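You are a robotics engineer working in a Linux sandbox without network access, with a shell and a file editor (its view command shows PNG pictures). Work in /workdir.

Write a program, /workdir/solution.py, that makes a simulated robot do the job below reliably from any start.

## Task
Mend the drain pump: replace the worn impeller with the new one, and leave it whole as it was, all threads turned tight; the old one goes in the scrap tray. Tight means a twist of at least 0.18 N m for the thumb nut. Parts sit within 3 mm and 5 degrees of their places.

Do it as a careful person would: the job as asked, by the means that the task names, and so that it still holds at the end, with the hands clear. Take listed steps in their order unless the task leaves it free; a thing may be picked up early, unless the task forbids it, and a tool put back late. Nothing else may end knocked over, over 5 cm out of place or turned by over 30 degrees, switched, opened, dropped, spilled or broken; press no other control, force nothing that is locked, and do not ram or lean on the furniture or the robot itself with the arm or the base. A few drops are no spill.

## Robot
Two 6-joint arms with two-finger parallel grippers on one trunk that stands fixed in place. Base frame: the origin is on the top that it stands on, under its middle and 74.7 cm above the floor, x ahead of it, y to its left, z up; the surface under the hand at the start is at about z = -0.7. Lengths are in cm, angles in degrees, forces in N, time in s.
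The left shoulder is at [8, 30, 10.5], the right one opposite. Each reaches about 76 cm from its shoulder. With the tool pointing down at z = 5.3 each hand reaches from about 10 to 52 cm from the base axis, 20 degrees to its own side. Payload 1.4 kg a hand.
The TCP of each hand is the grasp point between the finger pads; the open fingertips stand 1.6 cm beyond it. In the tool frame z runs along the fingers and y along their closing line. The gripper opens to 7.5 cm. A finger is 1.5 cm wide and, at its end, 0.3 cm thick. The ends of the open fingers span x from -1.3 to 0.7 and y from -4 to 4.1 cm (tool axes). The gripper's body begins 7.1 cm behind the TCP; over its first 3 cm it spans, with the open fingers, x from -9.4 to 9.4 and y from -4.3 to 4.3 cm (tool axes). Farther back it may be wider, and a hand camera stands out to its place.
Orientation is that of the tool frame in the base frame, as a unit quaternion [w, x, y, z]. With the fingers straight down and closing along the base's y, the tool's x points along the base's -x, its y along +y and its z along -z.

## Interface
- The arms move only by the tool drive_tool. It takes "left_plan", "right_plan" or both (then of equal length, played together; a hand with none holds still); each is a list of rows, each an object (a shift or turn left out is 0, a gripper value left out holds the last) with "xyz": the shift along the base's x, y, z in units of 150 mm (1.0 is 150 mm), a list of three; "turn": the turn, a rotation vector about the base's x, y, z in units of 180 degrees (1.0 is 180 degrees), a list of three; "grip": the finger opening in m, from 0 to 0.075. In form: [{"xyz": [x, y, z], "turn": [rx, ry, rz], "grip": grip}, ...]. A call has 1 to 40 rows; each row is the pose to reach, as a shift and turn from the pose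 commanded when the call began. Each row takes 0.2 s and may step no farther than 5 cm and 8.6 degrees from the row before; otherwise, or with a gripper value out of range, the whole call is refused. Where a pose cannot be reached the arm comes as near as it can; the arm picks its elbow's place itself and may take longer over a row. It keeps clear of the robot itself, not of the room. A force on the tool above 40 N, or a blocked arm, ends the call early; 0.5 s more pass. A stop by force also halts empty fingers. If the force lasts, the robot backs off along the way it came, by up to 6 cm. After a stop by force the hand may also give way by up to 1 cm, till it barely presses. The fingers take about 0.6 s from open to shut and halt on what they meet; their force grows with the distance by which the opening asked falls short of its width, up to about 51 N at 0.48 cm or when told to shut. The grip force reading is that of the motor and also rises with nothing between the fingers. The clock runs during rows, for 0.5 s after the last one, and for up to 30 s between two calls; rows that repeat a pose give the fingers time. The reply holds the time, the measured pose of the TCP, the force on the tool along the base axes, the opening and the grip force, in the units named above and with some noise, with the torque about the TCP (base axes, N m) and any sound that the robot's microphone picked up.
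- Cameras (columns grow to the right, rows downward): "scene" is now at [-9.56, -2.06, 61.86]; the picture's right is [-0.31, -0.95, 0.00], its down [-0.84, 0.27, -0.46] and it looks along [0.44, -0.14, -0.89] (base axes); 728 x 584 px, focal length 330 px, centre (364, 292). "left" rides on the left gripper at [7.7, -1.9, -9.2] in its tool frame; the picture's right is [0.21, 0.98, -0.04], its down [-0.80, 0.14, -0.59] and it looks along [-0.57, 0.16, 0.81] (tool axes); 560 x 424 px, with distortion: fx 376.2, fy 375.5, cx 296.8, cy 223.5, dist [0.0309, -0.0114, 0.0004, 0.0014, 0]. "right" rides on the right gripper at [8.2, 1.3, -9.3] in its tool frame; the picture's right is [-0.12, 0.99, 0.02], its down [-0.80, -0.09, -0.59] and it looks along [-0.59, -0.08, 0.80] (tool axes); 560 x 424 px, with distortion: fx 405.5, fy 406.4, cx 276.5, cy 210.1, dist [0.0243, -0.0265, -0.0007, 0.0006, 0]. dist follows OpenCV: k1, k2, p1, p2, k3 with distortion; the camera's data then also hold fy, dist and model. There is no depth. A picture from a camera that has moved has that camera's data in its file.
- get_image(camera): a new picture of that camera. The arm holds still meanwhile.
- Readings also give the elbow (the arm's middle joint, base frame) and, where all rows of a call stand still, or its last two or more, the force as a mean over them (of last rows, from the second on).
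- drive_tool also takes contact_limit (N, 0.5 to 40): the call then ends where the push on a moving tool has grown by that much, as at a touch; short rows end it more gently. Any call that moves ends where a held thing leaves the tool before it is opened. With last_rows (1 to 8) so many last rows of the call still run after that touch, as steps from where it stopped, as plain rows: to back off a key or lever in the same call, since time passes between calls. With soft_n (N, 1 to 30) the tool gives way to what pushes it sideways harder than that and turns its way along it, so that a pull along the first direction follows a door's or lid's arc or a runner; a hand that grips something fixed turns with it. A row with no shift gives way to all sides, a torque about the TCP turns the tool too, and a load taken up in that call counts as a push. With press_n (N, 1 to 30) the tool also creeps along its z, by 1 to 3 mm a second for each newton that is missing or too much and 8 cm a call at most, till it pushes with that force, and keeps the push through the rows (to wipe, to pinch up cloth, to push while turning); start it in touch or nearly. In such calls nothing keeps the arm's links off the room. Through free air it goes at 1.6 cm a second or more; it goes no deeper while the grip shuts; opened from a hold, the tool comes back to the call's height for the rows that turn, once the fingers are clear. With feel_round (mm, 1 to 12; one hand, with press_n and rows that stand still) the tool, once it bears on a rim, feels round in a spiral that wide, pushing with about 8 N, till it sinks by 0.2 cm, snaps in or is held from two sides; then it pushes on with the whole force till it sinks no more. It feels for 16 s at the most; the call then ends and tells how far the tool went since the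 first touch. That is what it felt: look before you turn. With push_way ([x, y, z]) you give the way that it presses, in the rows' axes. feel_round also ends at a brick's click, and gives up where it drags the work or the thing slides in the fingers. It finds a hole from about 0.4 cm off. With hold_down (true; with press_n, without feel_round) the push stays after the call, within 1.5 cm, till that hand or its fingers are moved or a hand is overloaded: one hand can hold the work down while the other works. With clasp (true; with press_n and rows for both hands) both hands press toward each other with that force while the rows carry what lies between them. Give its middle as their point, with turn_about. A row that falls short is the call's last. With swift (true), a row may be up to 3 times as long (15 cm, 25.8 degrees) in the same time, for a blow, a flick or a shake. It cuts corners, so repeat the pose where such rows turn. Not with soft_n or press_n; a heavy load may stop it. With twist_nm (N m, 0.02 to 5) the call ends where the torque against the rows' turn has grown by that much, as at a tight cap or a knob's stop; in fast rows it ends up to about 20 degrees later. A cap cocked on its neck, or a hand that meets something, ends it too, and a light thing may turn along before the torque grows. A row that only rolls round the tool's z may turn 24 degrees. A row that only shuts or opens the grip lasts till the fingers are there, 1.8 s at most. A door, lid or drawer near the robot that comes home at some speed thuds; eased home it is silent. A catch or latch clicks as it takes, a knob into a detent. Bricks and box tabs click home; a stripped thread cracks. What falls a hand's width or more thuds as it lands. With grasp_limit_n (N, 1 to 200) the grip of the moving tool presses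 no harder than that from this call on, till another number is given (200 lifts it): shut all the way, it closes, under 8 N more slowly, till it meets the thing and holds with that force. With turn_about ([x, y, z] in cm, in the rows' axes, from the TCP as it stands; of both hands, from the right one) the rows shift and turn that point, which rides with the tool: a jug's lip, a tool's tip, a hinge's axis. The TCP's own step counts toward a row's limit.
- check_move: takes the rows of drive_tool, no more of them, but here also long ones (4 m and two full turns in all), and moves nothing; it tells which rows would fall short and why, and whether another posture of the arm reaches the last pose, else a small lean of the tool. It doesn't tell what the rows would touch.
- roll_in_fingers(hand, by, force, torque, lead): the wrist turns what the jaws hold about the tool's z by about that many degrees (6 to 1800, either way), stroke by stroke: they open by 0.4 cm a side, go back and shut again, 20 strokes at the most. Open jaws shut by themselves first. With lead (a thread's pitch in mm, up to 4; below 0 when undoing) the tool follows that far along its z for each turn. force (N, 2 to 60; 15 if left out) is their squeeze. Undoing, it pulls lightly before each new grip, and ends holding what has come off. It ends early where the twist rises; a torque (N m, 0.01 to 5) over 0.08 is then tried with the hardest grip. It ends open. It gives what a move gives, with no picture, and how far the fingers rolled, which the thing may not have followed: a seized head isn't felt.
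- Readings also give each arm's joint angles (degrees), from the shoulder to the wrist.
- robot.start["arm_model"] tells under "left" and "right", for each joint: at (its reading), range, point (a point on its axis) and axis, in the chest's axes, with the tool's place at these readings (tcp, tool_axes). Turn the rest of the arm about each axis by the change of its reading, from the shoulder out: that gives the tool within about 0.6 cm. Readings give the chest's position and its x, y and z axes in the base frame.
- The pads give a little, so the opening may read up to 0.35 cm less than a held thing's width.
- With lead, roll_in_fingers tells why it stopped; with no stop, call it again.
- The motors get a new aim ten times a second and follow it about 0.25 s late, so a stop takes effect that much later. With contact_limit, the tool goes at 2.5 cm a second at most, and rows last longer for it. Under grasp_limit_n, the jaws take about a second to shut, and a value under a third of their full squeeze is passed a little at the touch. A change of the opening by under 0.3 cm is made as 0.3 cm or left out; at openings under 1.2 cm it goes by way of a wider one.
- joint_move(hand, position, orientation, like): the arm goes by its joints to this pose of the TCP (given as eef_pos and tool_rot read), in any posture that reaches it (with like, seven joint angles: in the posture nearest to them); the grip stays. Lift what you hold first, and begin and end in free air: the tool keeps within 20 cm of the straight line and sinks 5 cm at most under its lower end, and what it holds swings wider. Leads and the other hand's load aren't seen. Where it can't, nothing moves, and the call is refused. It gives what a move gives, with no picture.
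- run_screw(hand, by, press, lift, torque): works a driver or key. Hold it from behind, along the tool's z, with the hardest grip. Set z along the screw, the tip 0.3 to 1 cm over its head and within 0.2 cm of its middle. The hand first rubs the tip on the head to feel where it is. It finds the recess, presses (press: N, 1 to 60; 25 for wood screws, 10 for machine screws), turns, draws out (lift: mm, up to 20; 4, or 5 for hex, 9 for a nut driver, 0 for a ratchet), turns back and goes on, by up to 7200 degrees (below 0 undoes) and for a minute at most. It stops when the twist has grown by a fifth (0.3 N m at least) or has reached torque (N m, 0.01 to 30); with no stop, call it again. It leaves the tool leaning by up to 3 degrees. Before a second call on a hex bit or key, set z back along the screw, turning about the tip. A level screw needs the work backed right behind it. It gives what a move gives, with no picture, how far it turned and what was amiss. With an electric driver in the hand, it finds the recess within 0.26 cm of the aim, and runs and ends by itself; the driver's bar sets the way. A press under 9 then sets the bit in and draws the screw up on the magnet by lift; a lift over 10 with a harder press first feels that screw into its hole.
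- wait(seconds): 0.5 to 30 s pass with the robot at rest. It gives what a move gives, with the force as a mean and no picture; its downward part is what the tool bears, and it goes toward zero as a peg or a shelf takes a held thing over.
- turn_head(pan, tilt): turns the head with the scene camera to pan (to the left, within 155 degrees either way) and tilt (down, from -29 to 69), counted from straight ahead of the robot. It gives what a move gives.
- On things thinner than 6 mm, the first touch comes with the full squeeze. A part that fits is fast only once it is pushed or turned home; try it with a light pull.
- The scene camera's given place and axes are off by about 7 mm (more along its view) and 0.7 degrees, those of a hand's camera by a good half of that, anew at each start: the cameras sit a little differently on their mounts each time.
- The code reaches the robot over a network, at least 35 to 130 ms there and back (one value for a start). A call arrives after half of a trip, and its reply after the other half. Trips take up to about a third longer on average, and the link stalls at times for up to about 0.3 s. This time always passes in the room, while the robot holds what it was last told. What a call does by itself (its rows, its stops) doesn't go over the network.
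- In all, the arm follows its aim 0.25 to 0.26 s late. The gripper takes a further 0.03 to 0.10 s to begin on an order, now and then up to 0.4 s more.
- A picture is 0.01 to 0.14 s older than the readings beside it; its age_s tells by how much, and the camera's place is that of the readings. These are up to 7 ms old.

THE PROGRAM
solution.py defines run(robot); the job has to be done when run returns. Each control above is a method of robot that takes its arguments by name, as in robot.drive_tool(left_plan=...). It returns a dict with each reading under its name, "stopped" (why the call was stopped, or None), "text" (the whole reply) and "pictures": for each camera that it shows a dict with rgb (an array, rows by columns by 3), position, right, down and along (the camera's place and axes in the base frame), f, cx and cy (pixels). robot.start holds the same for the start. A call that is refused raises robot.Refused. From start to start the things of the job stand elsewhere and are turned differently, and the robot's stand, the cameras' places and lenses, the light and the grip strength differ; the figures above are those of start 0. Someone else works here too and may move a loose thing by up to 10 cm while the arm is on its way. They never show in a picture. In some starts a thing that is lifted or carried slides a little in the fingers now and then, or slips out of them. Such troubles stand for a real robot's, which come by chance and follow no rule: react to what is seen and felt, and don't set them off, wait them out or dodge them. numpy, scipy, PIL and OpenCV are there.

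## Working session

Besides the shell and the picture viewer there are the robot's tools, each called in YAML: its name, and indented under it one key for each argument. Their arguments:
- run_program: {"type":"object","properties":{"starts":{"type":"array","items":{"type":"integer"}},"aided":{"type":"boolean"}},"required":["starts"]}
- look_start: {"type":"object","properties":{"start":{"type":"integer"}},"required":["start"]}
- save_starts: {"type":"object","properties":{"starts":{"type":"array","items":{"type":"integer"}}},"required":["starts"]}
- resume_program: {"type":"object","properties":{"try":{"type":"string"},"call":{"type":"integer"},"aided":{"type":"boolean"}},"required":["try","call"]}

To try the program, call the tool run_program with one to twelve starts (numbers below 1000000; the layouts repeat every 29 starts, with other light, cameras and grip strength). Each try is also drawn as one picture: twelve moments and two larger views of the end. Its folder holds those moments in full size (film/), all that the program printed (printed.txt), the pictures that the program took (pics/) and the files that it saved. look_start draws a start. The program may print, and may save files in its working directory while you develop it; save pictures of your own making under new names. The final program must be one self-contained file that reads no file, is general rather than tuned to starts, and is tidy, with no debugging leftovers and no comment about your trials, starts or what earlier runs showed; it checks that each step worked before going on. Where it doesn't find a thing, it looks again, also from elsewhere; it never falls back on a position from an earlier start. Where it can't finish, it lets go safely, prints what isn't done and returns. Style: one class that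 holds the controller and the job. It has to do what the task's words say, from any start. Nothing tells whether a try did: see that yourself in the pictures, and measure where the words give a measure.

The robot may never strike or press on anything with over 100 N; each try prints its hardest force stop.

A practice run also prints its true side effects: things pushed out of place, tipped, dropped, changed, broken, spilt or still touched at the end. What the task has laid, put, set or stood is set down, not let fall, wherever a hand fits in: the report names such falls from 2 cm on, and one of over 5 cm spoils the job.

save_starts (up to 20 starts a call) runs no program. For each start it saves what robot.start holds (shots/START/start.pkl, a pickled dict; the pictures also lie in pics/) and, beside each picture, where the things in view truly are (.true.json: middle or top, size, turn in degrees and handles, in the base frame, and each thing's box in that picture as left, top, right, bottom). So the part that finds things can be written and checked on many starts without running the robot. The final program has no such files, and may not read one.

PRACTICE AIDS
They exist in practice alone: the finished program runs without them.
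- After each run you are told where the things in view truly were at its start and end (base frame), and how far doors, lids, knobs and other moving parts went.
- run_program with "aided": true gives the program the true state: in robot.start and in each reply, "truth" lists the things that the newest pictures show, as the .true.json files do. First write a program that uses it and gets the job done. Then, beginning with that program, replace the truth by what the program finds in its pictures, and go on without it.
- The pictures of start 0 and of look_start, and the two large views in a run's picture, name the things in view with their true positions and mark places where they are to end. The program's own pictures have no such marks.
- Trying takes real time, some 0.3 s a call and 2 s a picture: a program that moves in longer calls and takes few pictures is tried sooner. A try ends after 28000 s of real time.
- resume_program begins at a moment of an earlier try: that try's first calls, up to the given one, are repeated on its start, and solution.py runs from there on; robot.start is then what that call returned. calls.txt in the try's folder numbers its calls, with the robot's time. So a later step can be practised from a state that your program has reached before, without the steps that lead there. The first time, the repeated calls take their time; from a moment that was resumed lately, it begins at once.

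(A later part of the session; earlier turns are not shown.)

View /workdir/tmp/s.png

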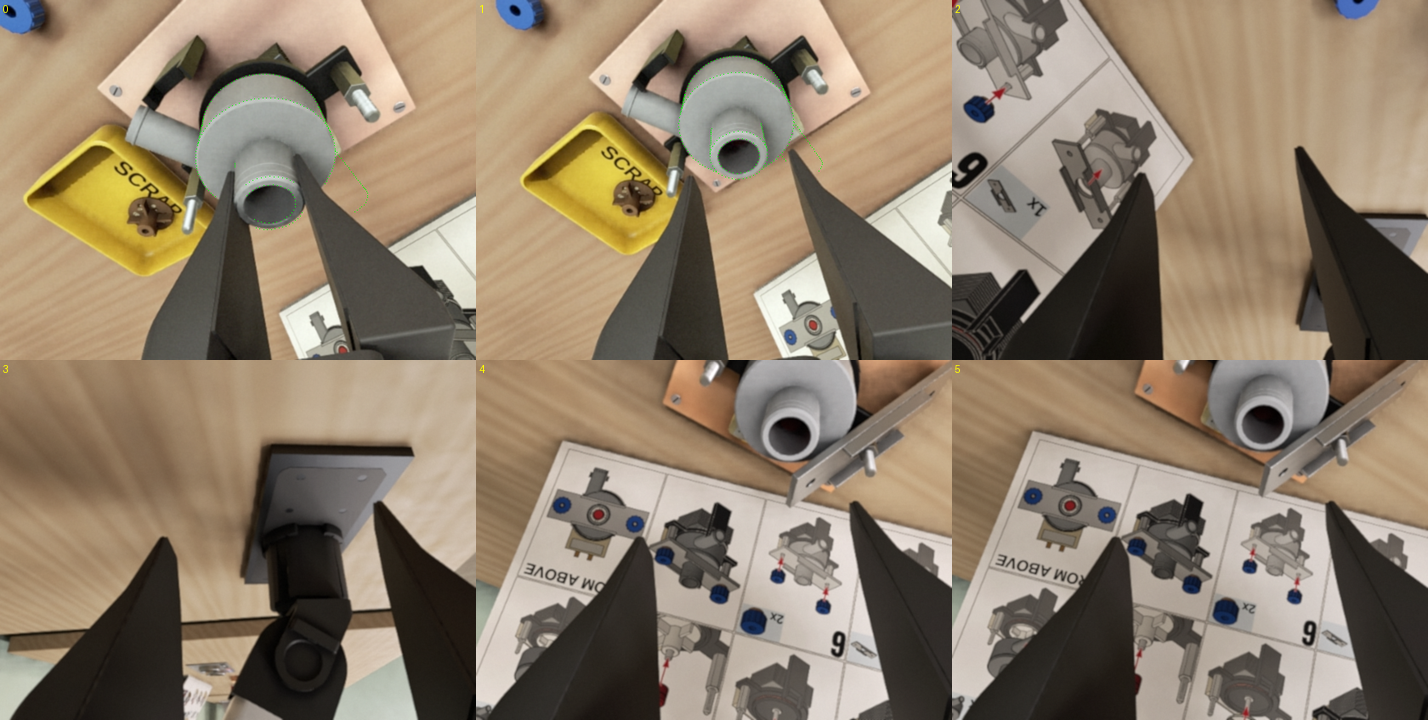

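```bash
cd /workdir && wc -l src/*.py && cat src/a_geo.py
```

```text
  323 src/a_geo.py
  201 src/b_vis.py
  990 src/c_job.py
 1514 total
"""Mend the drain pump: take it apart, scrap the worn impeller, build it up with the new one.

Lengths are in cm, angles in radians, and poses are 4 x 4 matrices in the base frame.
The head camera gives the rough lie of things. The hand camera is calibrated on the
outline of the fingers and the arm on the pump; every part is then placed by fitting
the edges of a simple model of it to the hand camera's pictures.
"""
from itertools import combinations, product
from types import SimpleNamespace as Record

import cv2
import numpy as np
from numpy.linalg import inv, norm
from scipy.optimize import least_squares
from scipy.spatial.transform import Rotation

DEG = np.pi / 180
X, Y, Z = np.eye(3)
SAME = np.eye(4)
DOWN = np.diag([-1.0, 1, -1, 1])


# ---------------------------------------------------------------- poses

def shift(vector):
    """Translation; like the other pose helpers it also takes a stack of arguments."""
    pose = np.tile(SAME, np.shape(vector)[:-1] + (1, 1))
    pose[..., :3, 3] = vector
    return pose


def turn(vector, about=(0, 0, 0)):
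    """Rotation by a rotation vector about a point."""
    pose = shift(np.zeros(np.shape(vector)))
    matrix = Rotation.from_rotvec(np.array(vector, float).reshape(-1, 3)).as_matrix()
    pose[..., :3, :3] = matrix.reshape(pose[..., :3, :3].shape)
    return shift(about) @ pose @ shift(-np.array(about))


def spin(axis, angle):
    return turn(np.multiply.outer(angle, axis))


def up(height):
    return shift(np.multiply.outer(height, Z))


def place(pose):
    return pose[..., :3, 3]


def rotation(pose):
    return Rotation.from_matrix(pose[..., :3, :3]).as_rotvec()


def carry(pose, points):
    return np.asarray(points) @ np.swapaxes(pose[..., :3, :3], -1, -2) + pose[..., None, :3, 3]


def carry_edges(pose, edges):
    return np.c_[carry(pose, edges[:, :3]), edges[:, 3:] @ pose[:3, :3].T]


def tilt(pose):
    """Angle between the z axis of a pose and the vertical."""
    return np.arccos(np.clip(pose[..., 2, 2], -1, 1))


def heading(pose):
    return np.arctan2(pose[..., 1, 0], pose[..., 0, 0])


def line(start, end, step):
    """Poses from start (left out) to end, at most step apart."""
    way, twist = place(end) - place(start), rotation(end @ inv(start))
    count = int(max(norm(way) / step, norm(twist) / (6 * DEG))) + 1
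    share = np.arange(1, count + 1)[:, None] / count
    return shift(share * way) @ turn(share * twist, place(start)) @ start


# ---------------------------------------------------------------- the robot's build

BASES = {"left": (6, 30, 0), "right": (6, -30, 0)}
JOINT_AXES = (Z, Y, Y, Y, X, Z)
LINKS = np.array([(2, 0, 10.5), (0, 0, 26.4), (24.5, 0, 6), (0, 0, -7.4), (0, 0, 0),
                  (-4.4, 0, -16.63)])
JOINT_RANGES = np.array([(-145, -88, -88, -178, -88, -118), (145, 118, 85, -2, 88, 118)]) * DEG
# What the readings miss, as (usual value, spread): joint angles, shift and turn of the arm's base.
ARM_ERRORS = np.array([(0, 0.5), (1.1, 0.5), (0.4, 0.5), (0, 1.8), (0, 1.8), (0, 2), (0, 0.7), (0, 0.2),
                       (0, 0.15), (0, 0.2), (-1.3, 0.4)]).T * np.repeat((DEG, 1, DEG), (6, 3, 2))
FINGERTIP = 1.5
# The outline of a finger as its camera sees it: tool frame, y counted from the pad.
FINGER = np.array([(0.51, 2.34, -4.95), (0.52, 0.77, -1.21), (0.51, 0.29, 1.5), (0.51, 0.01, 1.5),
                   (-0.65, 0.01, 1.5), (-2.4, 0.04, -0.5), (-3.98, 0.16, -2.2), (-5.61, 0.27, -4)])


def link_poses(side, joints):
    """Poses at the shoulder, the elbow, the three wrist joints and the TCP."""
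    poses = [shift(BASES[side])]
    for index, (axis, link) in enumerate(zip(JOINT_AXES, LINKS)):
        poses.append(poses[-1] @ spin(axis, joints[..., index]) @ shift(link))
    return poses[1:-1] + [poses[-1] @ DOWN]


def tool_pose(side, joints):
    return link_poses(side, joints)[-1]


def base_error(errors):
    return shift(errors[6:9]) @ turn((*errors[9:11], 0))


def joint_angles(side, pose):
    """Inverse kinematics; NaN where the pose is out of reach."""
    wrist = shift(-np.array(BASES[side])) @ pose @ DOWN @ shift(-LINKS[5])
    swing = np.arctan2(wrist[..., 1, 3], wrist[..., 0, 3])
    wrist = spin(Z, -swing) @ wrist
    pitch = np.arctan2(wrist[..., 0, 2], wrist[..., 2, 2])
    out = wrist[..., 0, 3] - LINKS[3, 2] * np.sin(pitch) - LINKS[0, 0]
    high = wrist[..., 2, 3] - LINKS[3, 2] * np.cos(pitch) - LINKS[0, 2]
    upper, fore = norm(LINKS[1]), norm(LINKS[2])
    with np.errstate(invalid="ignore"):
        bend = np.arccos((out ** 2 + high ** 2 - upper ** 2 - fore ** 2) / (2 * upper * fore))
    shoulder = np.arctan2(out, high) - np.arctan2(fore * np.sin(bend), upper + fore * np.cos(bend))
    elbow = bend - np.arctan2(LINKS[2, 0], LINKS[2, 2])
    return np.stack([swing, shoulder, elbow, pitch - shoulder - elbow,
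                     -np.arcsin(np.clip(wrist[..., 1, 2], -1, 1)),
                     np.arctan2(wrist[..., 1, 0], wrist[..., 1, 1])], -1)


def joint_path(side, stops):
    """Joint angles through the stops, half a row's step apart, with a rest at each stop."""
    path = [stops[:1]]
    for start, end in zip(stops, stops[1:]):
        poses = tool_pose(side, np.linspace(start, end, 9))
        longest = max(norm(np.diff(place(poses), axis=0), axis=1).max() / 1.9,
                      norm(rotation(poses[1:] @ inv(poses[:-1])), axis=1).max() / (3.9 * DEG))
        if longest > 1e-3:
            path += [np.linspace(start, end, int(8 * longest) + 2)[1:], [end]]
    return np.vstack(path)


def hand_balls(gap):
    """Balls (x, y, z, radius) in the tool frame that fill fingers, wrist and camera."""
    balls = [(8.8, 1.2, -10.3, 2.6), (8.8, -1.2, -10.3, 2.6), (4, 0, -12, 2),
             (-4.4, 0, -12, 4.2), (-4.4, 0, -16.6, 4.5)]
    balls += [(x, y, -8.4, 2) for x in (-7.8, -4.4, -1) for y in (-2.6, 2.6)]
    for height, sign in product((0.15, 0.8, 1.6, 2.7, 4, 5.5, 7), (1, -1)):
        radius = np.interp(height, (0, 2.7, 6.5), (0.15, 0.39, 1.2))
        far = np.interp(height, (0, 5.5, 7), (-0.65, -5.6, -9))
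        balls += [(x, sign * (gap / 2 + radius), FINGERTIP - height, radius)
                  for x in np.linspace(far + radius, 0.51 - radius, 3)]
    return np.array(balls)


def carry_balls(pose, balls):
    centres = carry(pose, balls[:, :3])
    return np.concatenate([centres, np.broadcast_to(balls[:, 3:], centres[..., :1].shape)], -1)


def arm_balls(poses):
    """Balls that fill the upper arm (the first six), the forearm and the wrist."""
    upper = np.array([(0, 0, 0, 4.2)] + [(0, 0, z, 3) for z in (4, 7, 10, 14, 18)])
    fore = np.array([(0, 0, 0, 5.5), (5, 0, 5, 5), (11, 0, 6, 3.8), (17, 0, 6, 3.8), (24.5, 0, 6, 4.8)])
    wrist = np.array([(0, 0, 1, 4.2), (6, 0, 0, 4)])
    return np.concatenate([carry_balls(poses[1] @ shift(-LINKS[1]), upper),
                           carry_balls(poses[2] @ shift(-LINKS[2]), fore),
                           carry_balls(poses[3], wrist)], -2)


# ---------------------------------------------------------------- the things' build

def box(xs, ys, zs, edges="top bottom side", pose=SAME):
    """A block; edges names those of its edges that show in a picture."""
    low, high = np.sort([xs, ys, zs]).T
    return Record(round=False, pose=pose @ shift((low + high) / 2), edges=edges,
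                  half=(high - low) / 2)


def drum(radius, zs, x=0, y=0, edges="top bottom side", pose=SAME):
    return Record(round=True, pose=pose @ shift((x, y, sum(zs) / 2)), edges=edges,
                  half=np.array([radius, radius, (zs[1] - zs[0]) / 2]))


def circle(radius, z, x=0, y=0):
    return drum(radius, (z, z), x, y, "top")


# The pump's frame: origin on the shaft at the top of the plate, x along the clamp bar,
# the outlet toward -y. A part's frame lies in the middle of its foot.
STUD = 5.127
PLATE = 1.8
TRAY_FLOOR = 0.4
SIGNS = (1, -1)
IMPELLER = [drum(2.17, (0.17, 0.37), edges="far top bottom"), drum(0.79, (0, 2.38), edges="top"),
            circle(0.32, 2.38), box((-2.16, 2.16), (-0.11, 0.11), (0.3, 1.57), "top"),
            box((-0.11, 0.11), (-2.16, 2.16), (0.3, 1.57), "top")]
SHAPES = {
    "base plate": [box((-7.79, 7.79), (-7.19, 7.19), (-PLATE, -0.07), "top"),
                   *(circle(0.39, -0.02, a * 6.91, b * 6.31) for a in SIGNS for b in SIGNS)],
    "pump": [box((-3.03, 3.03), (-2.32, 2.69), (0, 2.55)),
             box((-2.65, 2.65), (2, 5.51), (0, 2.7), "top"),
             drum(3.72, (3.3, 3.92), edges="top"), drum(3.05, (3.9, 4.2), edges="top"),
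             drum(0.29, (4.2, 7.24), edges="top side"),
             box((0.44, 3.12), (-5.71, -4.93), (0, 4.3)),
             *(box((x, x + 0.31), (-5.71, -4.93), (4.25, 5.86)) for x in (0.44, 2.81)),
             *(box((a * 3.3, a * 6.02), (-1.02, 1.02), (3.3, 3.7), "top") for a in SIGNS),
             *(drum(0.56, (3.7, 7), a * STUD, edges="side") for a in SIGNS),
             *(drum(0.28, (7, 9.18), a * STUD, edges="top side") for a in SIGNS)],
    "thumb nut": [drum(1.195, (0.56, 1.86)), drum(0.7, (0, 0.6), edges=""), circle(0.32, 1.86)],
    "clamp bar": [box((-6.49, 6.49), (-2.04, 2.04), (0, 0.49)), circle(1.56, 0.49),
                  *(circle(0.36, 0.49, a * STUD) for a in SIGNS),
                  *(box((-3.15, 3.15), (a * 1.82, a * 2.03), (0.4, 1.3), "top") for a in SIGNS)],
    "housing": [drum(3.41, (0, 3.03)), drum(1.49, (3, 6.05), edges="top side"), circle(1.07, 6.05),
                drum(1, (1, 6.5), 1.78, 1.47, "top side", spin(X, 90 * DEG))],
    "shaft clip": [drum(0.74, (0, 1.24)), circle(0.63, 1.38)],
    "worn impeller": IMPELLER,
    "new impeller": IMPELLER,
    "scrap tray": [box((-6.5, 6.5), (-5, 5), (0, TRAY_FLOOR), ""),
                   *(box((-6.5, 6.5), (a * 4.7, a * 5), (0, 3), "top") for a in SIGNS),
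                   *(box((a * 6.2, a * 6.5), (-5, 5), (0, 3), "top") for a in SIGNS)],
    "leaflet": [box((-21, 21), (0, 0.2), (0, 30.6), pose=spin(X, -30 * DEG)),
                box((-21, 21), (-0.7, 18.6), (0, 0.5), "")],
    "trunk": [drum(6, (-1, 2)), drum(4.6, (0, 5)), drum(2.4, (0, 36), pose=spin(Y, -15 * DEG)),
              *(drum(4.2, (0, 9), 6, a * 30) for a in SIGNS)],
    "foot plates": [box((1.6, 10.4), (a * 18.9, a * 41.1), (-1, 0), "top") for a in SIGNS],
}
TABLE = box((-200, 200), (-200, 200), (-50, 0), "")


def sized(name, scale=1.0):
    """The solids of a thing at its size."""
    return [Record(round=solid.round, half=solid.half * scale, edges=solid.edges,
                   pose=shift(place(solid.pose) * (scale - 1)) @ solid.pose)
            for solid in SHAPES[name]]


def lumps(balls):
    """A thing made of a drum round each ball."""
    return Record(solids=[drum(radius, (z - radius, z + radius), x, y) for x, y, z, radius in balls],
                  pose=SAME, margin=0)


def corners(solid):
    """Points whose hull is the solid, in its thing's frame."""
    angles = np.arange(12) * 30 * DEG
    rim = np.c_[np.cos(angles), np.sin(angles)] if solid.round else list(product(SIGNS, SIGNS))
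    return carry(solid.pose, np.array([(x, y, z) for x, y in rim for z in SIGNS]) * solid.half)


def clearance(balls, things):
    """The least distance of each set of balls from the things; below 0 where they overlap."""
    least = np.full(balls.shape[:-2], np.inf)
    centres = balls[..., :3].reshape(-1, 3)
    for thing in things:
        for solid in thing.solids:
            x, y, z = np.abs(carry(inv(thing.pose @ solid.pose), centres)).T
            if solid.round:
                beyond = np.array([np.hypot(x, y) - solid.half[0], z - solid.half[2]])
            else:
                beyond = np.array([x, y, z]) - solid.half[:, None]
            distance = norm(np.maximum(beyond, 0), axis=0) + np.minimum(beyond.max(0), 0)
            distance = distance.reshape(balls.shape[:-1]) - balls[..., 3] - thing.margin
            least = np.minimum(least, distance.min(-1))
    return least


def hidden(points, eye, things):
    """Which points lie behind one of the things, seen from eye."""
    behind = np.zeros(len(points), bool)
    for thing in things:
        for solid in thing.solids:
            half = solid.half - 0.03
            if half[2] < 0:
                continue
            frame = inv(thing.pose @ solid.pose)
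            start = carry(frame, points)
            way = carry(frame, [eye]) - start + 1e-9
            near, far = np.sort([(-half - start) / way, (half - start) / way], axis=0)
            if solid.round:
                a, b = (way[:, :2] ** 2).sum(1), (start * way)[:, :2].sum(1)
                c = (start[:, :2] ** 2).sum(1) - half[0] ** 2
                root = np.sqrt(np.maximum(b * b - a * c, 0))
                near[:, :2], far[:, :2] = ((-b - root) / a)[:, None], ((root - b) / a)[:, None]
            behind |= np.maximum(near.max(1), 0) < np.minimum(far.min(1), 1)
    return behind


def edge_points(solid, eye, step):
    """Rows (point, direction) along a solid's edges as seen from eye, in its own frame."""
    a, b, c = solid.half
    levels = [z for name, z in (("top", c), ("bottom", -c)) if name in solid.edges]
    rows, straight = [np.zeros((0, 6))], []
    if solid.round:
        angle = np.linspace(0, 2 * np.pi, max(8, int(6.3 * a / step)), endpoint=False)
        cos, sin, flat = np.cos(angle), np.sin(angle), 0 * angle
        rows += [np.c_[a * cos, a * sin, flat + z, -sin, cos, flat] for z in levels]
        if "far top" in solid.edges:
            rows[1] = rows[1][cos * eye[0] + sin * eye[1] < a]
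        graze = np.arctan2(eye[1], eye[0]) + np.arccos(a / max(a, norm(eye[:2]))) * np.array(SIGNS)
        posts = list(zip(a * np.cos(graze), a * np.sin(graze)))
    else:
        posts = [(a, b), (-a, b), (-a, -b), (a, -b)]
        straight += [((*posts[k - 1], z), (*posts[k], z)) for k in range(4) for z in levels]
    if "side" in solid.edges:
        straight += [((*post, -c), (*post, c)) for post in posts]
    return np.vstack(rows + [along(*ends, step) for ends in straight])


def part_balls(part):
    """Small balls along the edges of a part, in its own frame."""
    points = np.vstack([carry(solid.pose, edge_points(solid, X, 1.2)[:, :3]) for solid in part.solids])
    return np.c_[points, np.full(len(points), 0.05)]


def along(start, end, step):
    """Rows (point, direction) on a straight edge."""
    way = np.subtract(end, start)
    count = max(1, int(norm(way) / step))
    share = (np.arange(count)[:, None] + 0.7) / (count + 0.4)
    return np.c_[start + share * way, np.tile(way / norm(way), (count, 1))]
```

```bash
cd /workdir && cat src/b_vis.py
```

```text
# ---------------------------------------------------------------- pictures

def camera_pose(picture):
    left, _, right = np.linalg.svd(np.c_[picture["right"], picture["down"], picture["along"]])
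    pose = shift(picture["position"])
    pose[:3, :3] = left @ right
    return pose


def make_view(picture, pose):
    """A picture with its camera; mask marks the pixels that the robot covers."""
    image = cv2.GaussianBlur(np.asarray(picture["rgb"], np.float32), (0, 0), 0.6)
    return Record(image=image, pose=pose, mask=np.zeros(image.shape[:2], np.uint8),
                  focal=np.array([picture["f"], picture.get("fy", picture["f"])], float),
                  centre=np.array([picture["cx"], picture["cy"]], float),
                  lens=np.array(picture.get("dist", np.zeros(5)), float))


def project(view, points):
    local = carry(inv(view.pose), points)
    x, y = np.clip(np.moveaxis(local[..., :2] / np.maximum(local[..., 2:], 0.1), -1, 0), -20, 20)
    k1, k2, p1, p2, _ = view.lens
    square = np.minimum(x * x + y * y, 1.5)
    gain = 1 + k1 * square + k2 * square ** 2 + 2 * (p1 * y + p2 * x)
    return np.stack([x * gain + p2 * square, y * gain + p1 * square], -1) * view.focal + view.centre


def unproject(view, pixel, height):
    """The point at this height that a pixel shows."""
    flat = np.array([[(pixel - view.centre) / view.focal]], float)
    ray = view.pose[:3, :3] @ np.r_[cv2.undistortPoints(flat, np.eye(3), view.lens).ravel(), 1]
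    return place(view.pose) + ray * (height - view.pose[2, 3]) / min(ray[2], -0.05)


def pixels_per_cm(view, point):
    return view.focal[0] / max(carry(inv(view.pose), [point])[0, 2], 1)


def lookup(layer, pixels, outside=0):
    """The values of a picture-sized layer at the pixels."""
    column, row = np.moveaxis(np.rint(pixels).astype(int), -1, 0)
    inside = (column > 2) & (row > 2) & (column < layer.shape[1] - 3) & (row < layer.shape[0] - 3)
    return np.where(inside, layer[row * inside, column * inside], outside)


def fill_hull(layer, pixels):
    cv2.fillConvexPoly(layer, cv2.convexHull(np.rint(pixels * 8).astype(np.int32)), 1, shift=3)


def grown(layer, pixels):
    return cv2.dilate(layer.astype(np.uint8), np.ones((2 * int(pixels) + 1,) * 2, np.uint8))


def silhouette(view, things):
    layer = np.zeros_like(view.mask)
    for thing in things:
        for solid in thing.solids:
            points = carry(thing.pose, corners(solid))
            depth = carry(inv(view.pose), points)[:, 2:] - 1
            ahead = depth[:, 0] > 0
            share = depth[ahead, None] / (depth[ahead, None] - depth[~ahead])
            cut = points[ahead, None] + share * (points[~ahead] - points[ahead, None])
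            if ahead.any():
                fill_hull(layer, project(view, np.vstack([points[ahead], *cut])))
    return layer


def visible_edges(view, things, others=()):
    """Rows (point, direction) along those edges of the things that the view shows."""
    eye, rows = place(view.pose), []
    step = (6 if len(things) > 1 else 3.5) / pixels_per_cm(view, place(things[0].pose))
    for thing in things:
        for solid in thing.solids:
            frame = thing.pose @ solid.pose
            rows.append(carry_edges(frame, edge_points(solid, carry(inv(frame), [eye])[0], step)))
    rows = np.vstack(rows)
    rows = rows[lookup(view.mask, project(view, rows[:, :3]), 1) == 0]
    return rows[~hidden(rows[:, :3], eye, [*things, *others])]


def nearest_edges(image, pixels, normals, reach, dark_inside):
    """How far along each normal the picture has an edge, and a weight for its strength."""
    steps = np.arange(-int(4 * reach) - 2, int(4 * reach) + 3) / 2
    lines = pixels[:, None] + steps[:, None] * normals[:, None]
    across = (normals[:, ::-1] * (1, -1))[:, None]
    profile = np.mean([cv2.remap(image, np.float32(lines + k * across), None, cv2.INTER_LINEAR,
                                 borderMode=cv2.BORDER_REPLICATE) for k in (-1.2, 0, 1.2)], axis=0)
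    change = profile[:, 2:] - profile[:, :-2]
    slope = norm(change, axis=2)
    before, here, after, steps = slope[:, :-2], slope[:, 1:-1], slope[:, 2:], steps[2:-2]
    peak = (here >= after) & (here > before) & (here > 4)
    if dark_inside:
        behind = np.pad(profile.max(2), ((0, 0), (3, 0)), "edge")[:, :len(steps)]
        peak &= (change.sum(2)[:, 1:-1] > 0) & (behind < 70)
    best = (peak * np.sqrt(here) * np.exp(-0.5 * (steps / reach) ** 2)).argmax(1)
    before, here, after, peak = (v[np.arange(len(best)), best] for v in (before, here, after, peak))
    between = 0.25 * (before - after) / np.minimum(before - 2 * here + after, -1e-6)
    return peak * (steps[best] + between), peak * np.minimum(here / 15, 1)


def align(view, edges, frame, spread, reach, guess=np.zeros(6), dark_inside=False):
    """The motion that lays model edges on the picture's edges, and the share that match.

    spread is the size to be expected of the shift along and the turn about frame's axes;
    reach is how many pixels off the edges may lie at first.
    """
    if len(edges) < 12:
        return SAME, 0.0
    local = Record(**{**vars(view), "pose": inv(frame) @ view.pose})
    state, stiffness = np.array(guess, float), np.diag(1 / np.square(spread))
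    for width in [*np.geomspace(reach, 1.5, 2 + int(2.2 * np.log(reach / 1.5))), 1.5]:
        motion = shift(state[:3]) @ turn(state[3:])
        points = carry(motion, edges[:, :3])
        pixels = project(local, points)
        flow = np.stack([project(local, points + 0.01 * axis) - pixels for axis in (X, Y, Z)], 1)
        tangents = np.einsum("nk,nkp->np", edges[:, 3:] @ motion[:3, :3].T, flow)
        normals = tangents[:, ::-1] * (-1, 1) / (norm(tangents, axis=1)[:, None] + 1e-12)
        offset, weight = nearest_edges(view.image, pixels, normals, width, dark_inside)
        pull = np.einsum("nkp,np->nk", flow, normals) / 0.01
        slopes = np.c_[pull, np.cross(points - state[:3], pull)]
        change = np.zeros(6)
        for tolerance in np.array([0.8, 0.8, 0.4, 0.4, 0.4]) * width:
            trust = slopes.T * weight / (1 + ((slopes @ change - offset) / tolerance) ** 2)
            trust /= width ** 2
            change = np.linalg.solve(trust @ slopes + stiffness, trust @ offset - stiffness @ state)
        state += change
    match = np.mean(weight * np.exp(-0.5 * (slopes @ change - offset) ** 2))
    return frame @ shift(state[:3]) @ turn(state[3:]) @ inv(frame), match


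def finger_edges(gap):
    """Rows (point, direction) along the outline of both fingers, in the tool frame."""
    rows = np.vstack([along(a, b, 0.3 if norm(a - b) > 1 else 0.13)
                      for a, b in zip(FINGER, FINGER[1:])]) + (0, gap / 2, 0, 0, 0, 0)
    return np.vstack([rows, rows * (1, -1, 1, -1, 1, -1)])


def colours(view, wood):
    """Layers that mark each colour, judged against the log colour of the wooden top."""
    red, green, blue = np.moveaxis(np.log(view.image + 8) - wood, -1, 0)
    cool, light = blue - red, (red + green) / 2
    halfway = max(0.11, 0.45 * (wood[0] - wood[2]))
    grey = (cool > halfway) & (view.image[..., 2] < 1.5 * view.image[..., 0])
    return {"blue": (cool > 0.8) & (view.image[..., 2] > 1.5 * view.image[..., 0] + 12),
            "red": green - red < -0.6,
            "yellow": (blue - green < -0.45) & (light > -0.9),
            "white": grey & (blue > -0.35),
            "grey": grey & (light > -1.5),
            "brown": (light < -0.45) & (green - red < -0.08) & (green - red > -0.6) & (cool < 0.05),
            "wood": (abs(cool) < halfway) & (abs(green - red) < 0.1) & (abs(light) < 0.5)}


def patches(layer):
    """The connected patches of a layer, as (area, centre, layer of the patch)."""
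    closed = cv2.morphologyEx(layer.astype(np.uint8), cv2.MORPH_CLOSE, np.ones((3, 3), np.uint8))
    count, labels, stats, centres = cv2.connectedComponentsWithStats(closed)
    for label in sorted(range(1, count), key=lambda k: -stats[k, cv2.CC_STAT_AREA])[:40]:
        yield stats[label, cv2.CC_STAT_AREA], centres[label], labels == label


def find_leaflet(view, height):
    """Pose and size at which the leaflet's border parts paper best from what is behind it."""
    paper = cv2.morphologyEx(np.log(view.image[..., 2] + 8), cv2.MORPH_CLOSE, np.ones((7, 7)))
    paper = np.where(view.mask, np.nan, cv2.GaussianBlur(paper, (0, 0), 1))
    sheet = SHAPES["leaflet"][0]
    rim = np.array([point for k in np.linspace(-0.85, 0.85, 6) for sign in SIGNS
                    for point in ((k, 0, sign), (sign, 0, k))])

    def contrast(states, width):
        poses = shift(np.c_[states[:, :2], 0 * states[:, 0] + height]) @ spin(Z, states[:, 2])
        poses[:, :3, :3] *= states[:, 3, None, None]
        inner, outer = (lookup(paper, project(view, carry(poses @ sheet.pose, points)), np.nan)
                        for points in (rim * sheet.half + k * np.trunc(rim) for k in (-width, width)))
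        return np.nan_to_num(np.clip((inner - outer) / 0.25, -1, 1), nan=0.3).mean(1)

    states = np.array(list(product(range(20, 56, 2), range(-50, 51, 3),
                                   np.arange(-165, -14, 6) * DEG, [1.0])))
    random = np.random.default_rng(0)
    for width in (3, 2.2, 1.6, 1.2, 0.9, 0.7, 0.5, 0.4):
        best = states[np.argsort(-contrast(states, width))[:30]]
        states = np.repeat(best, 60, 0) + random.normal(size=(1800, 4)) * width * (0.4, 0.4, 0.02, 0.015)
    x, y, yaw, scale = np.median(best, axis=0)
    return shift((x, y, height)) @ spin(Z, yaw), scale


def find_rim(view, frame):
    """The extent of the bench along frame's x and y: the strongest straight edges round it."""
    grid = np.stack(np.meshgrid(np.arange(-90, 91), np.arange(-90, 91), 0), -1)[:, :, 0]
    pixels = project(view, carry(frame, grid))
    tones = np.where(view.mask[..., None], np.nan, np.log(view.image + 8))
    plan = np.stack([lookup(tones[..., channel], pixels, np.nan) for channel in range(3)], -1)

    def edge(lines, span, stretch):
        rows, lines = np.arange(*span) + 90, lines[:, stretch[0] + 90:stretch[1] + 90]
        change = np.nan_to_num(np.clip(lines[rows + 1] - lines[rows - 1], -0.2, 0.2))
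        return rows[norm(change.mean(1), axis=1).argmax()] - 90

    ys = [edge(plan, span, (-55, 55)) for span in ((-40, -10), (36, 60))]
    return [edge(plan.swapaxes(0, 1), span, ys) for span in ((-88, -56), (56, 88))], ys
```

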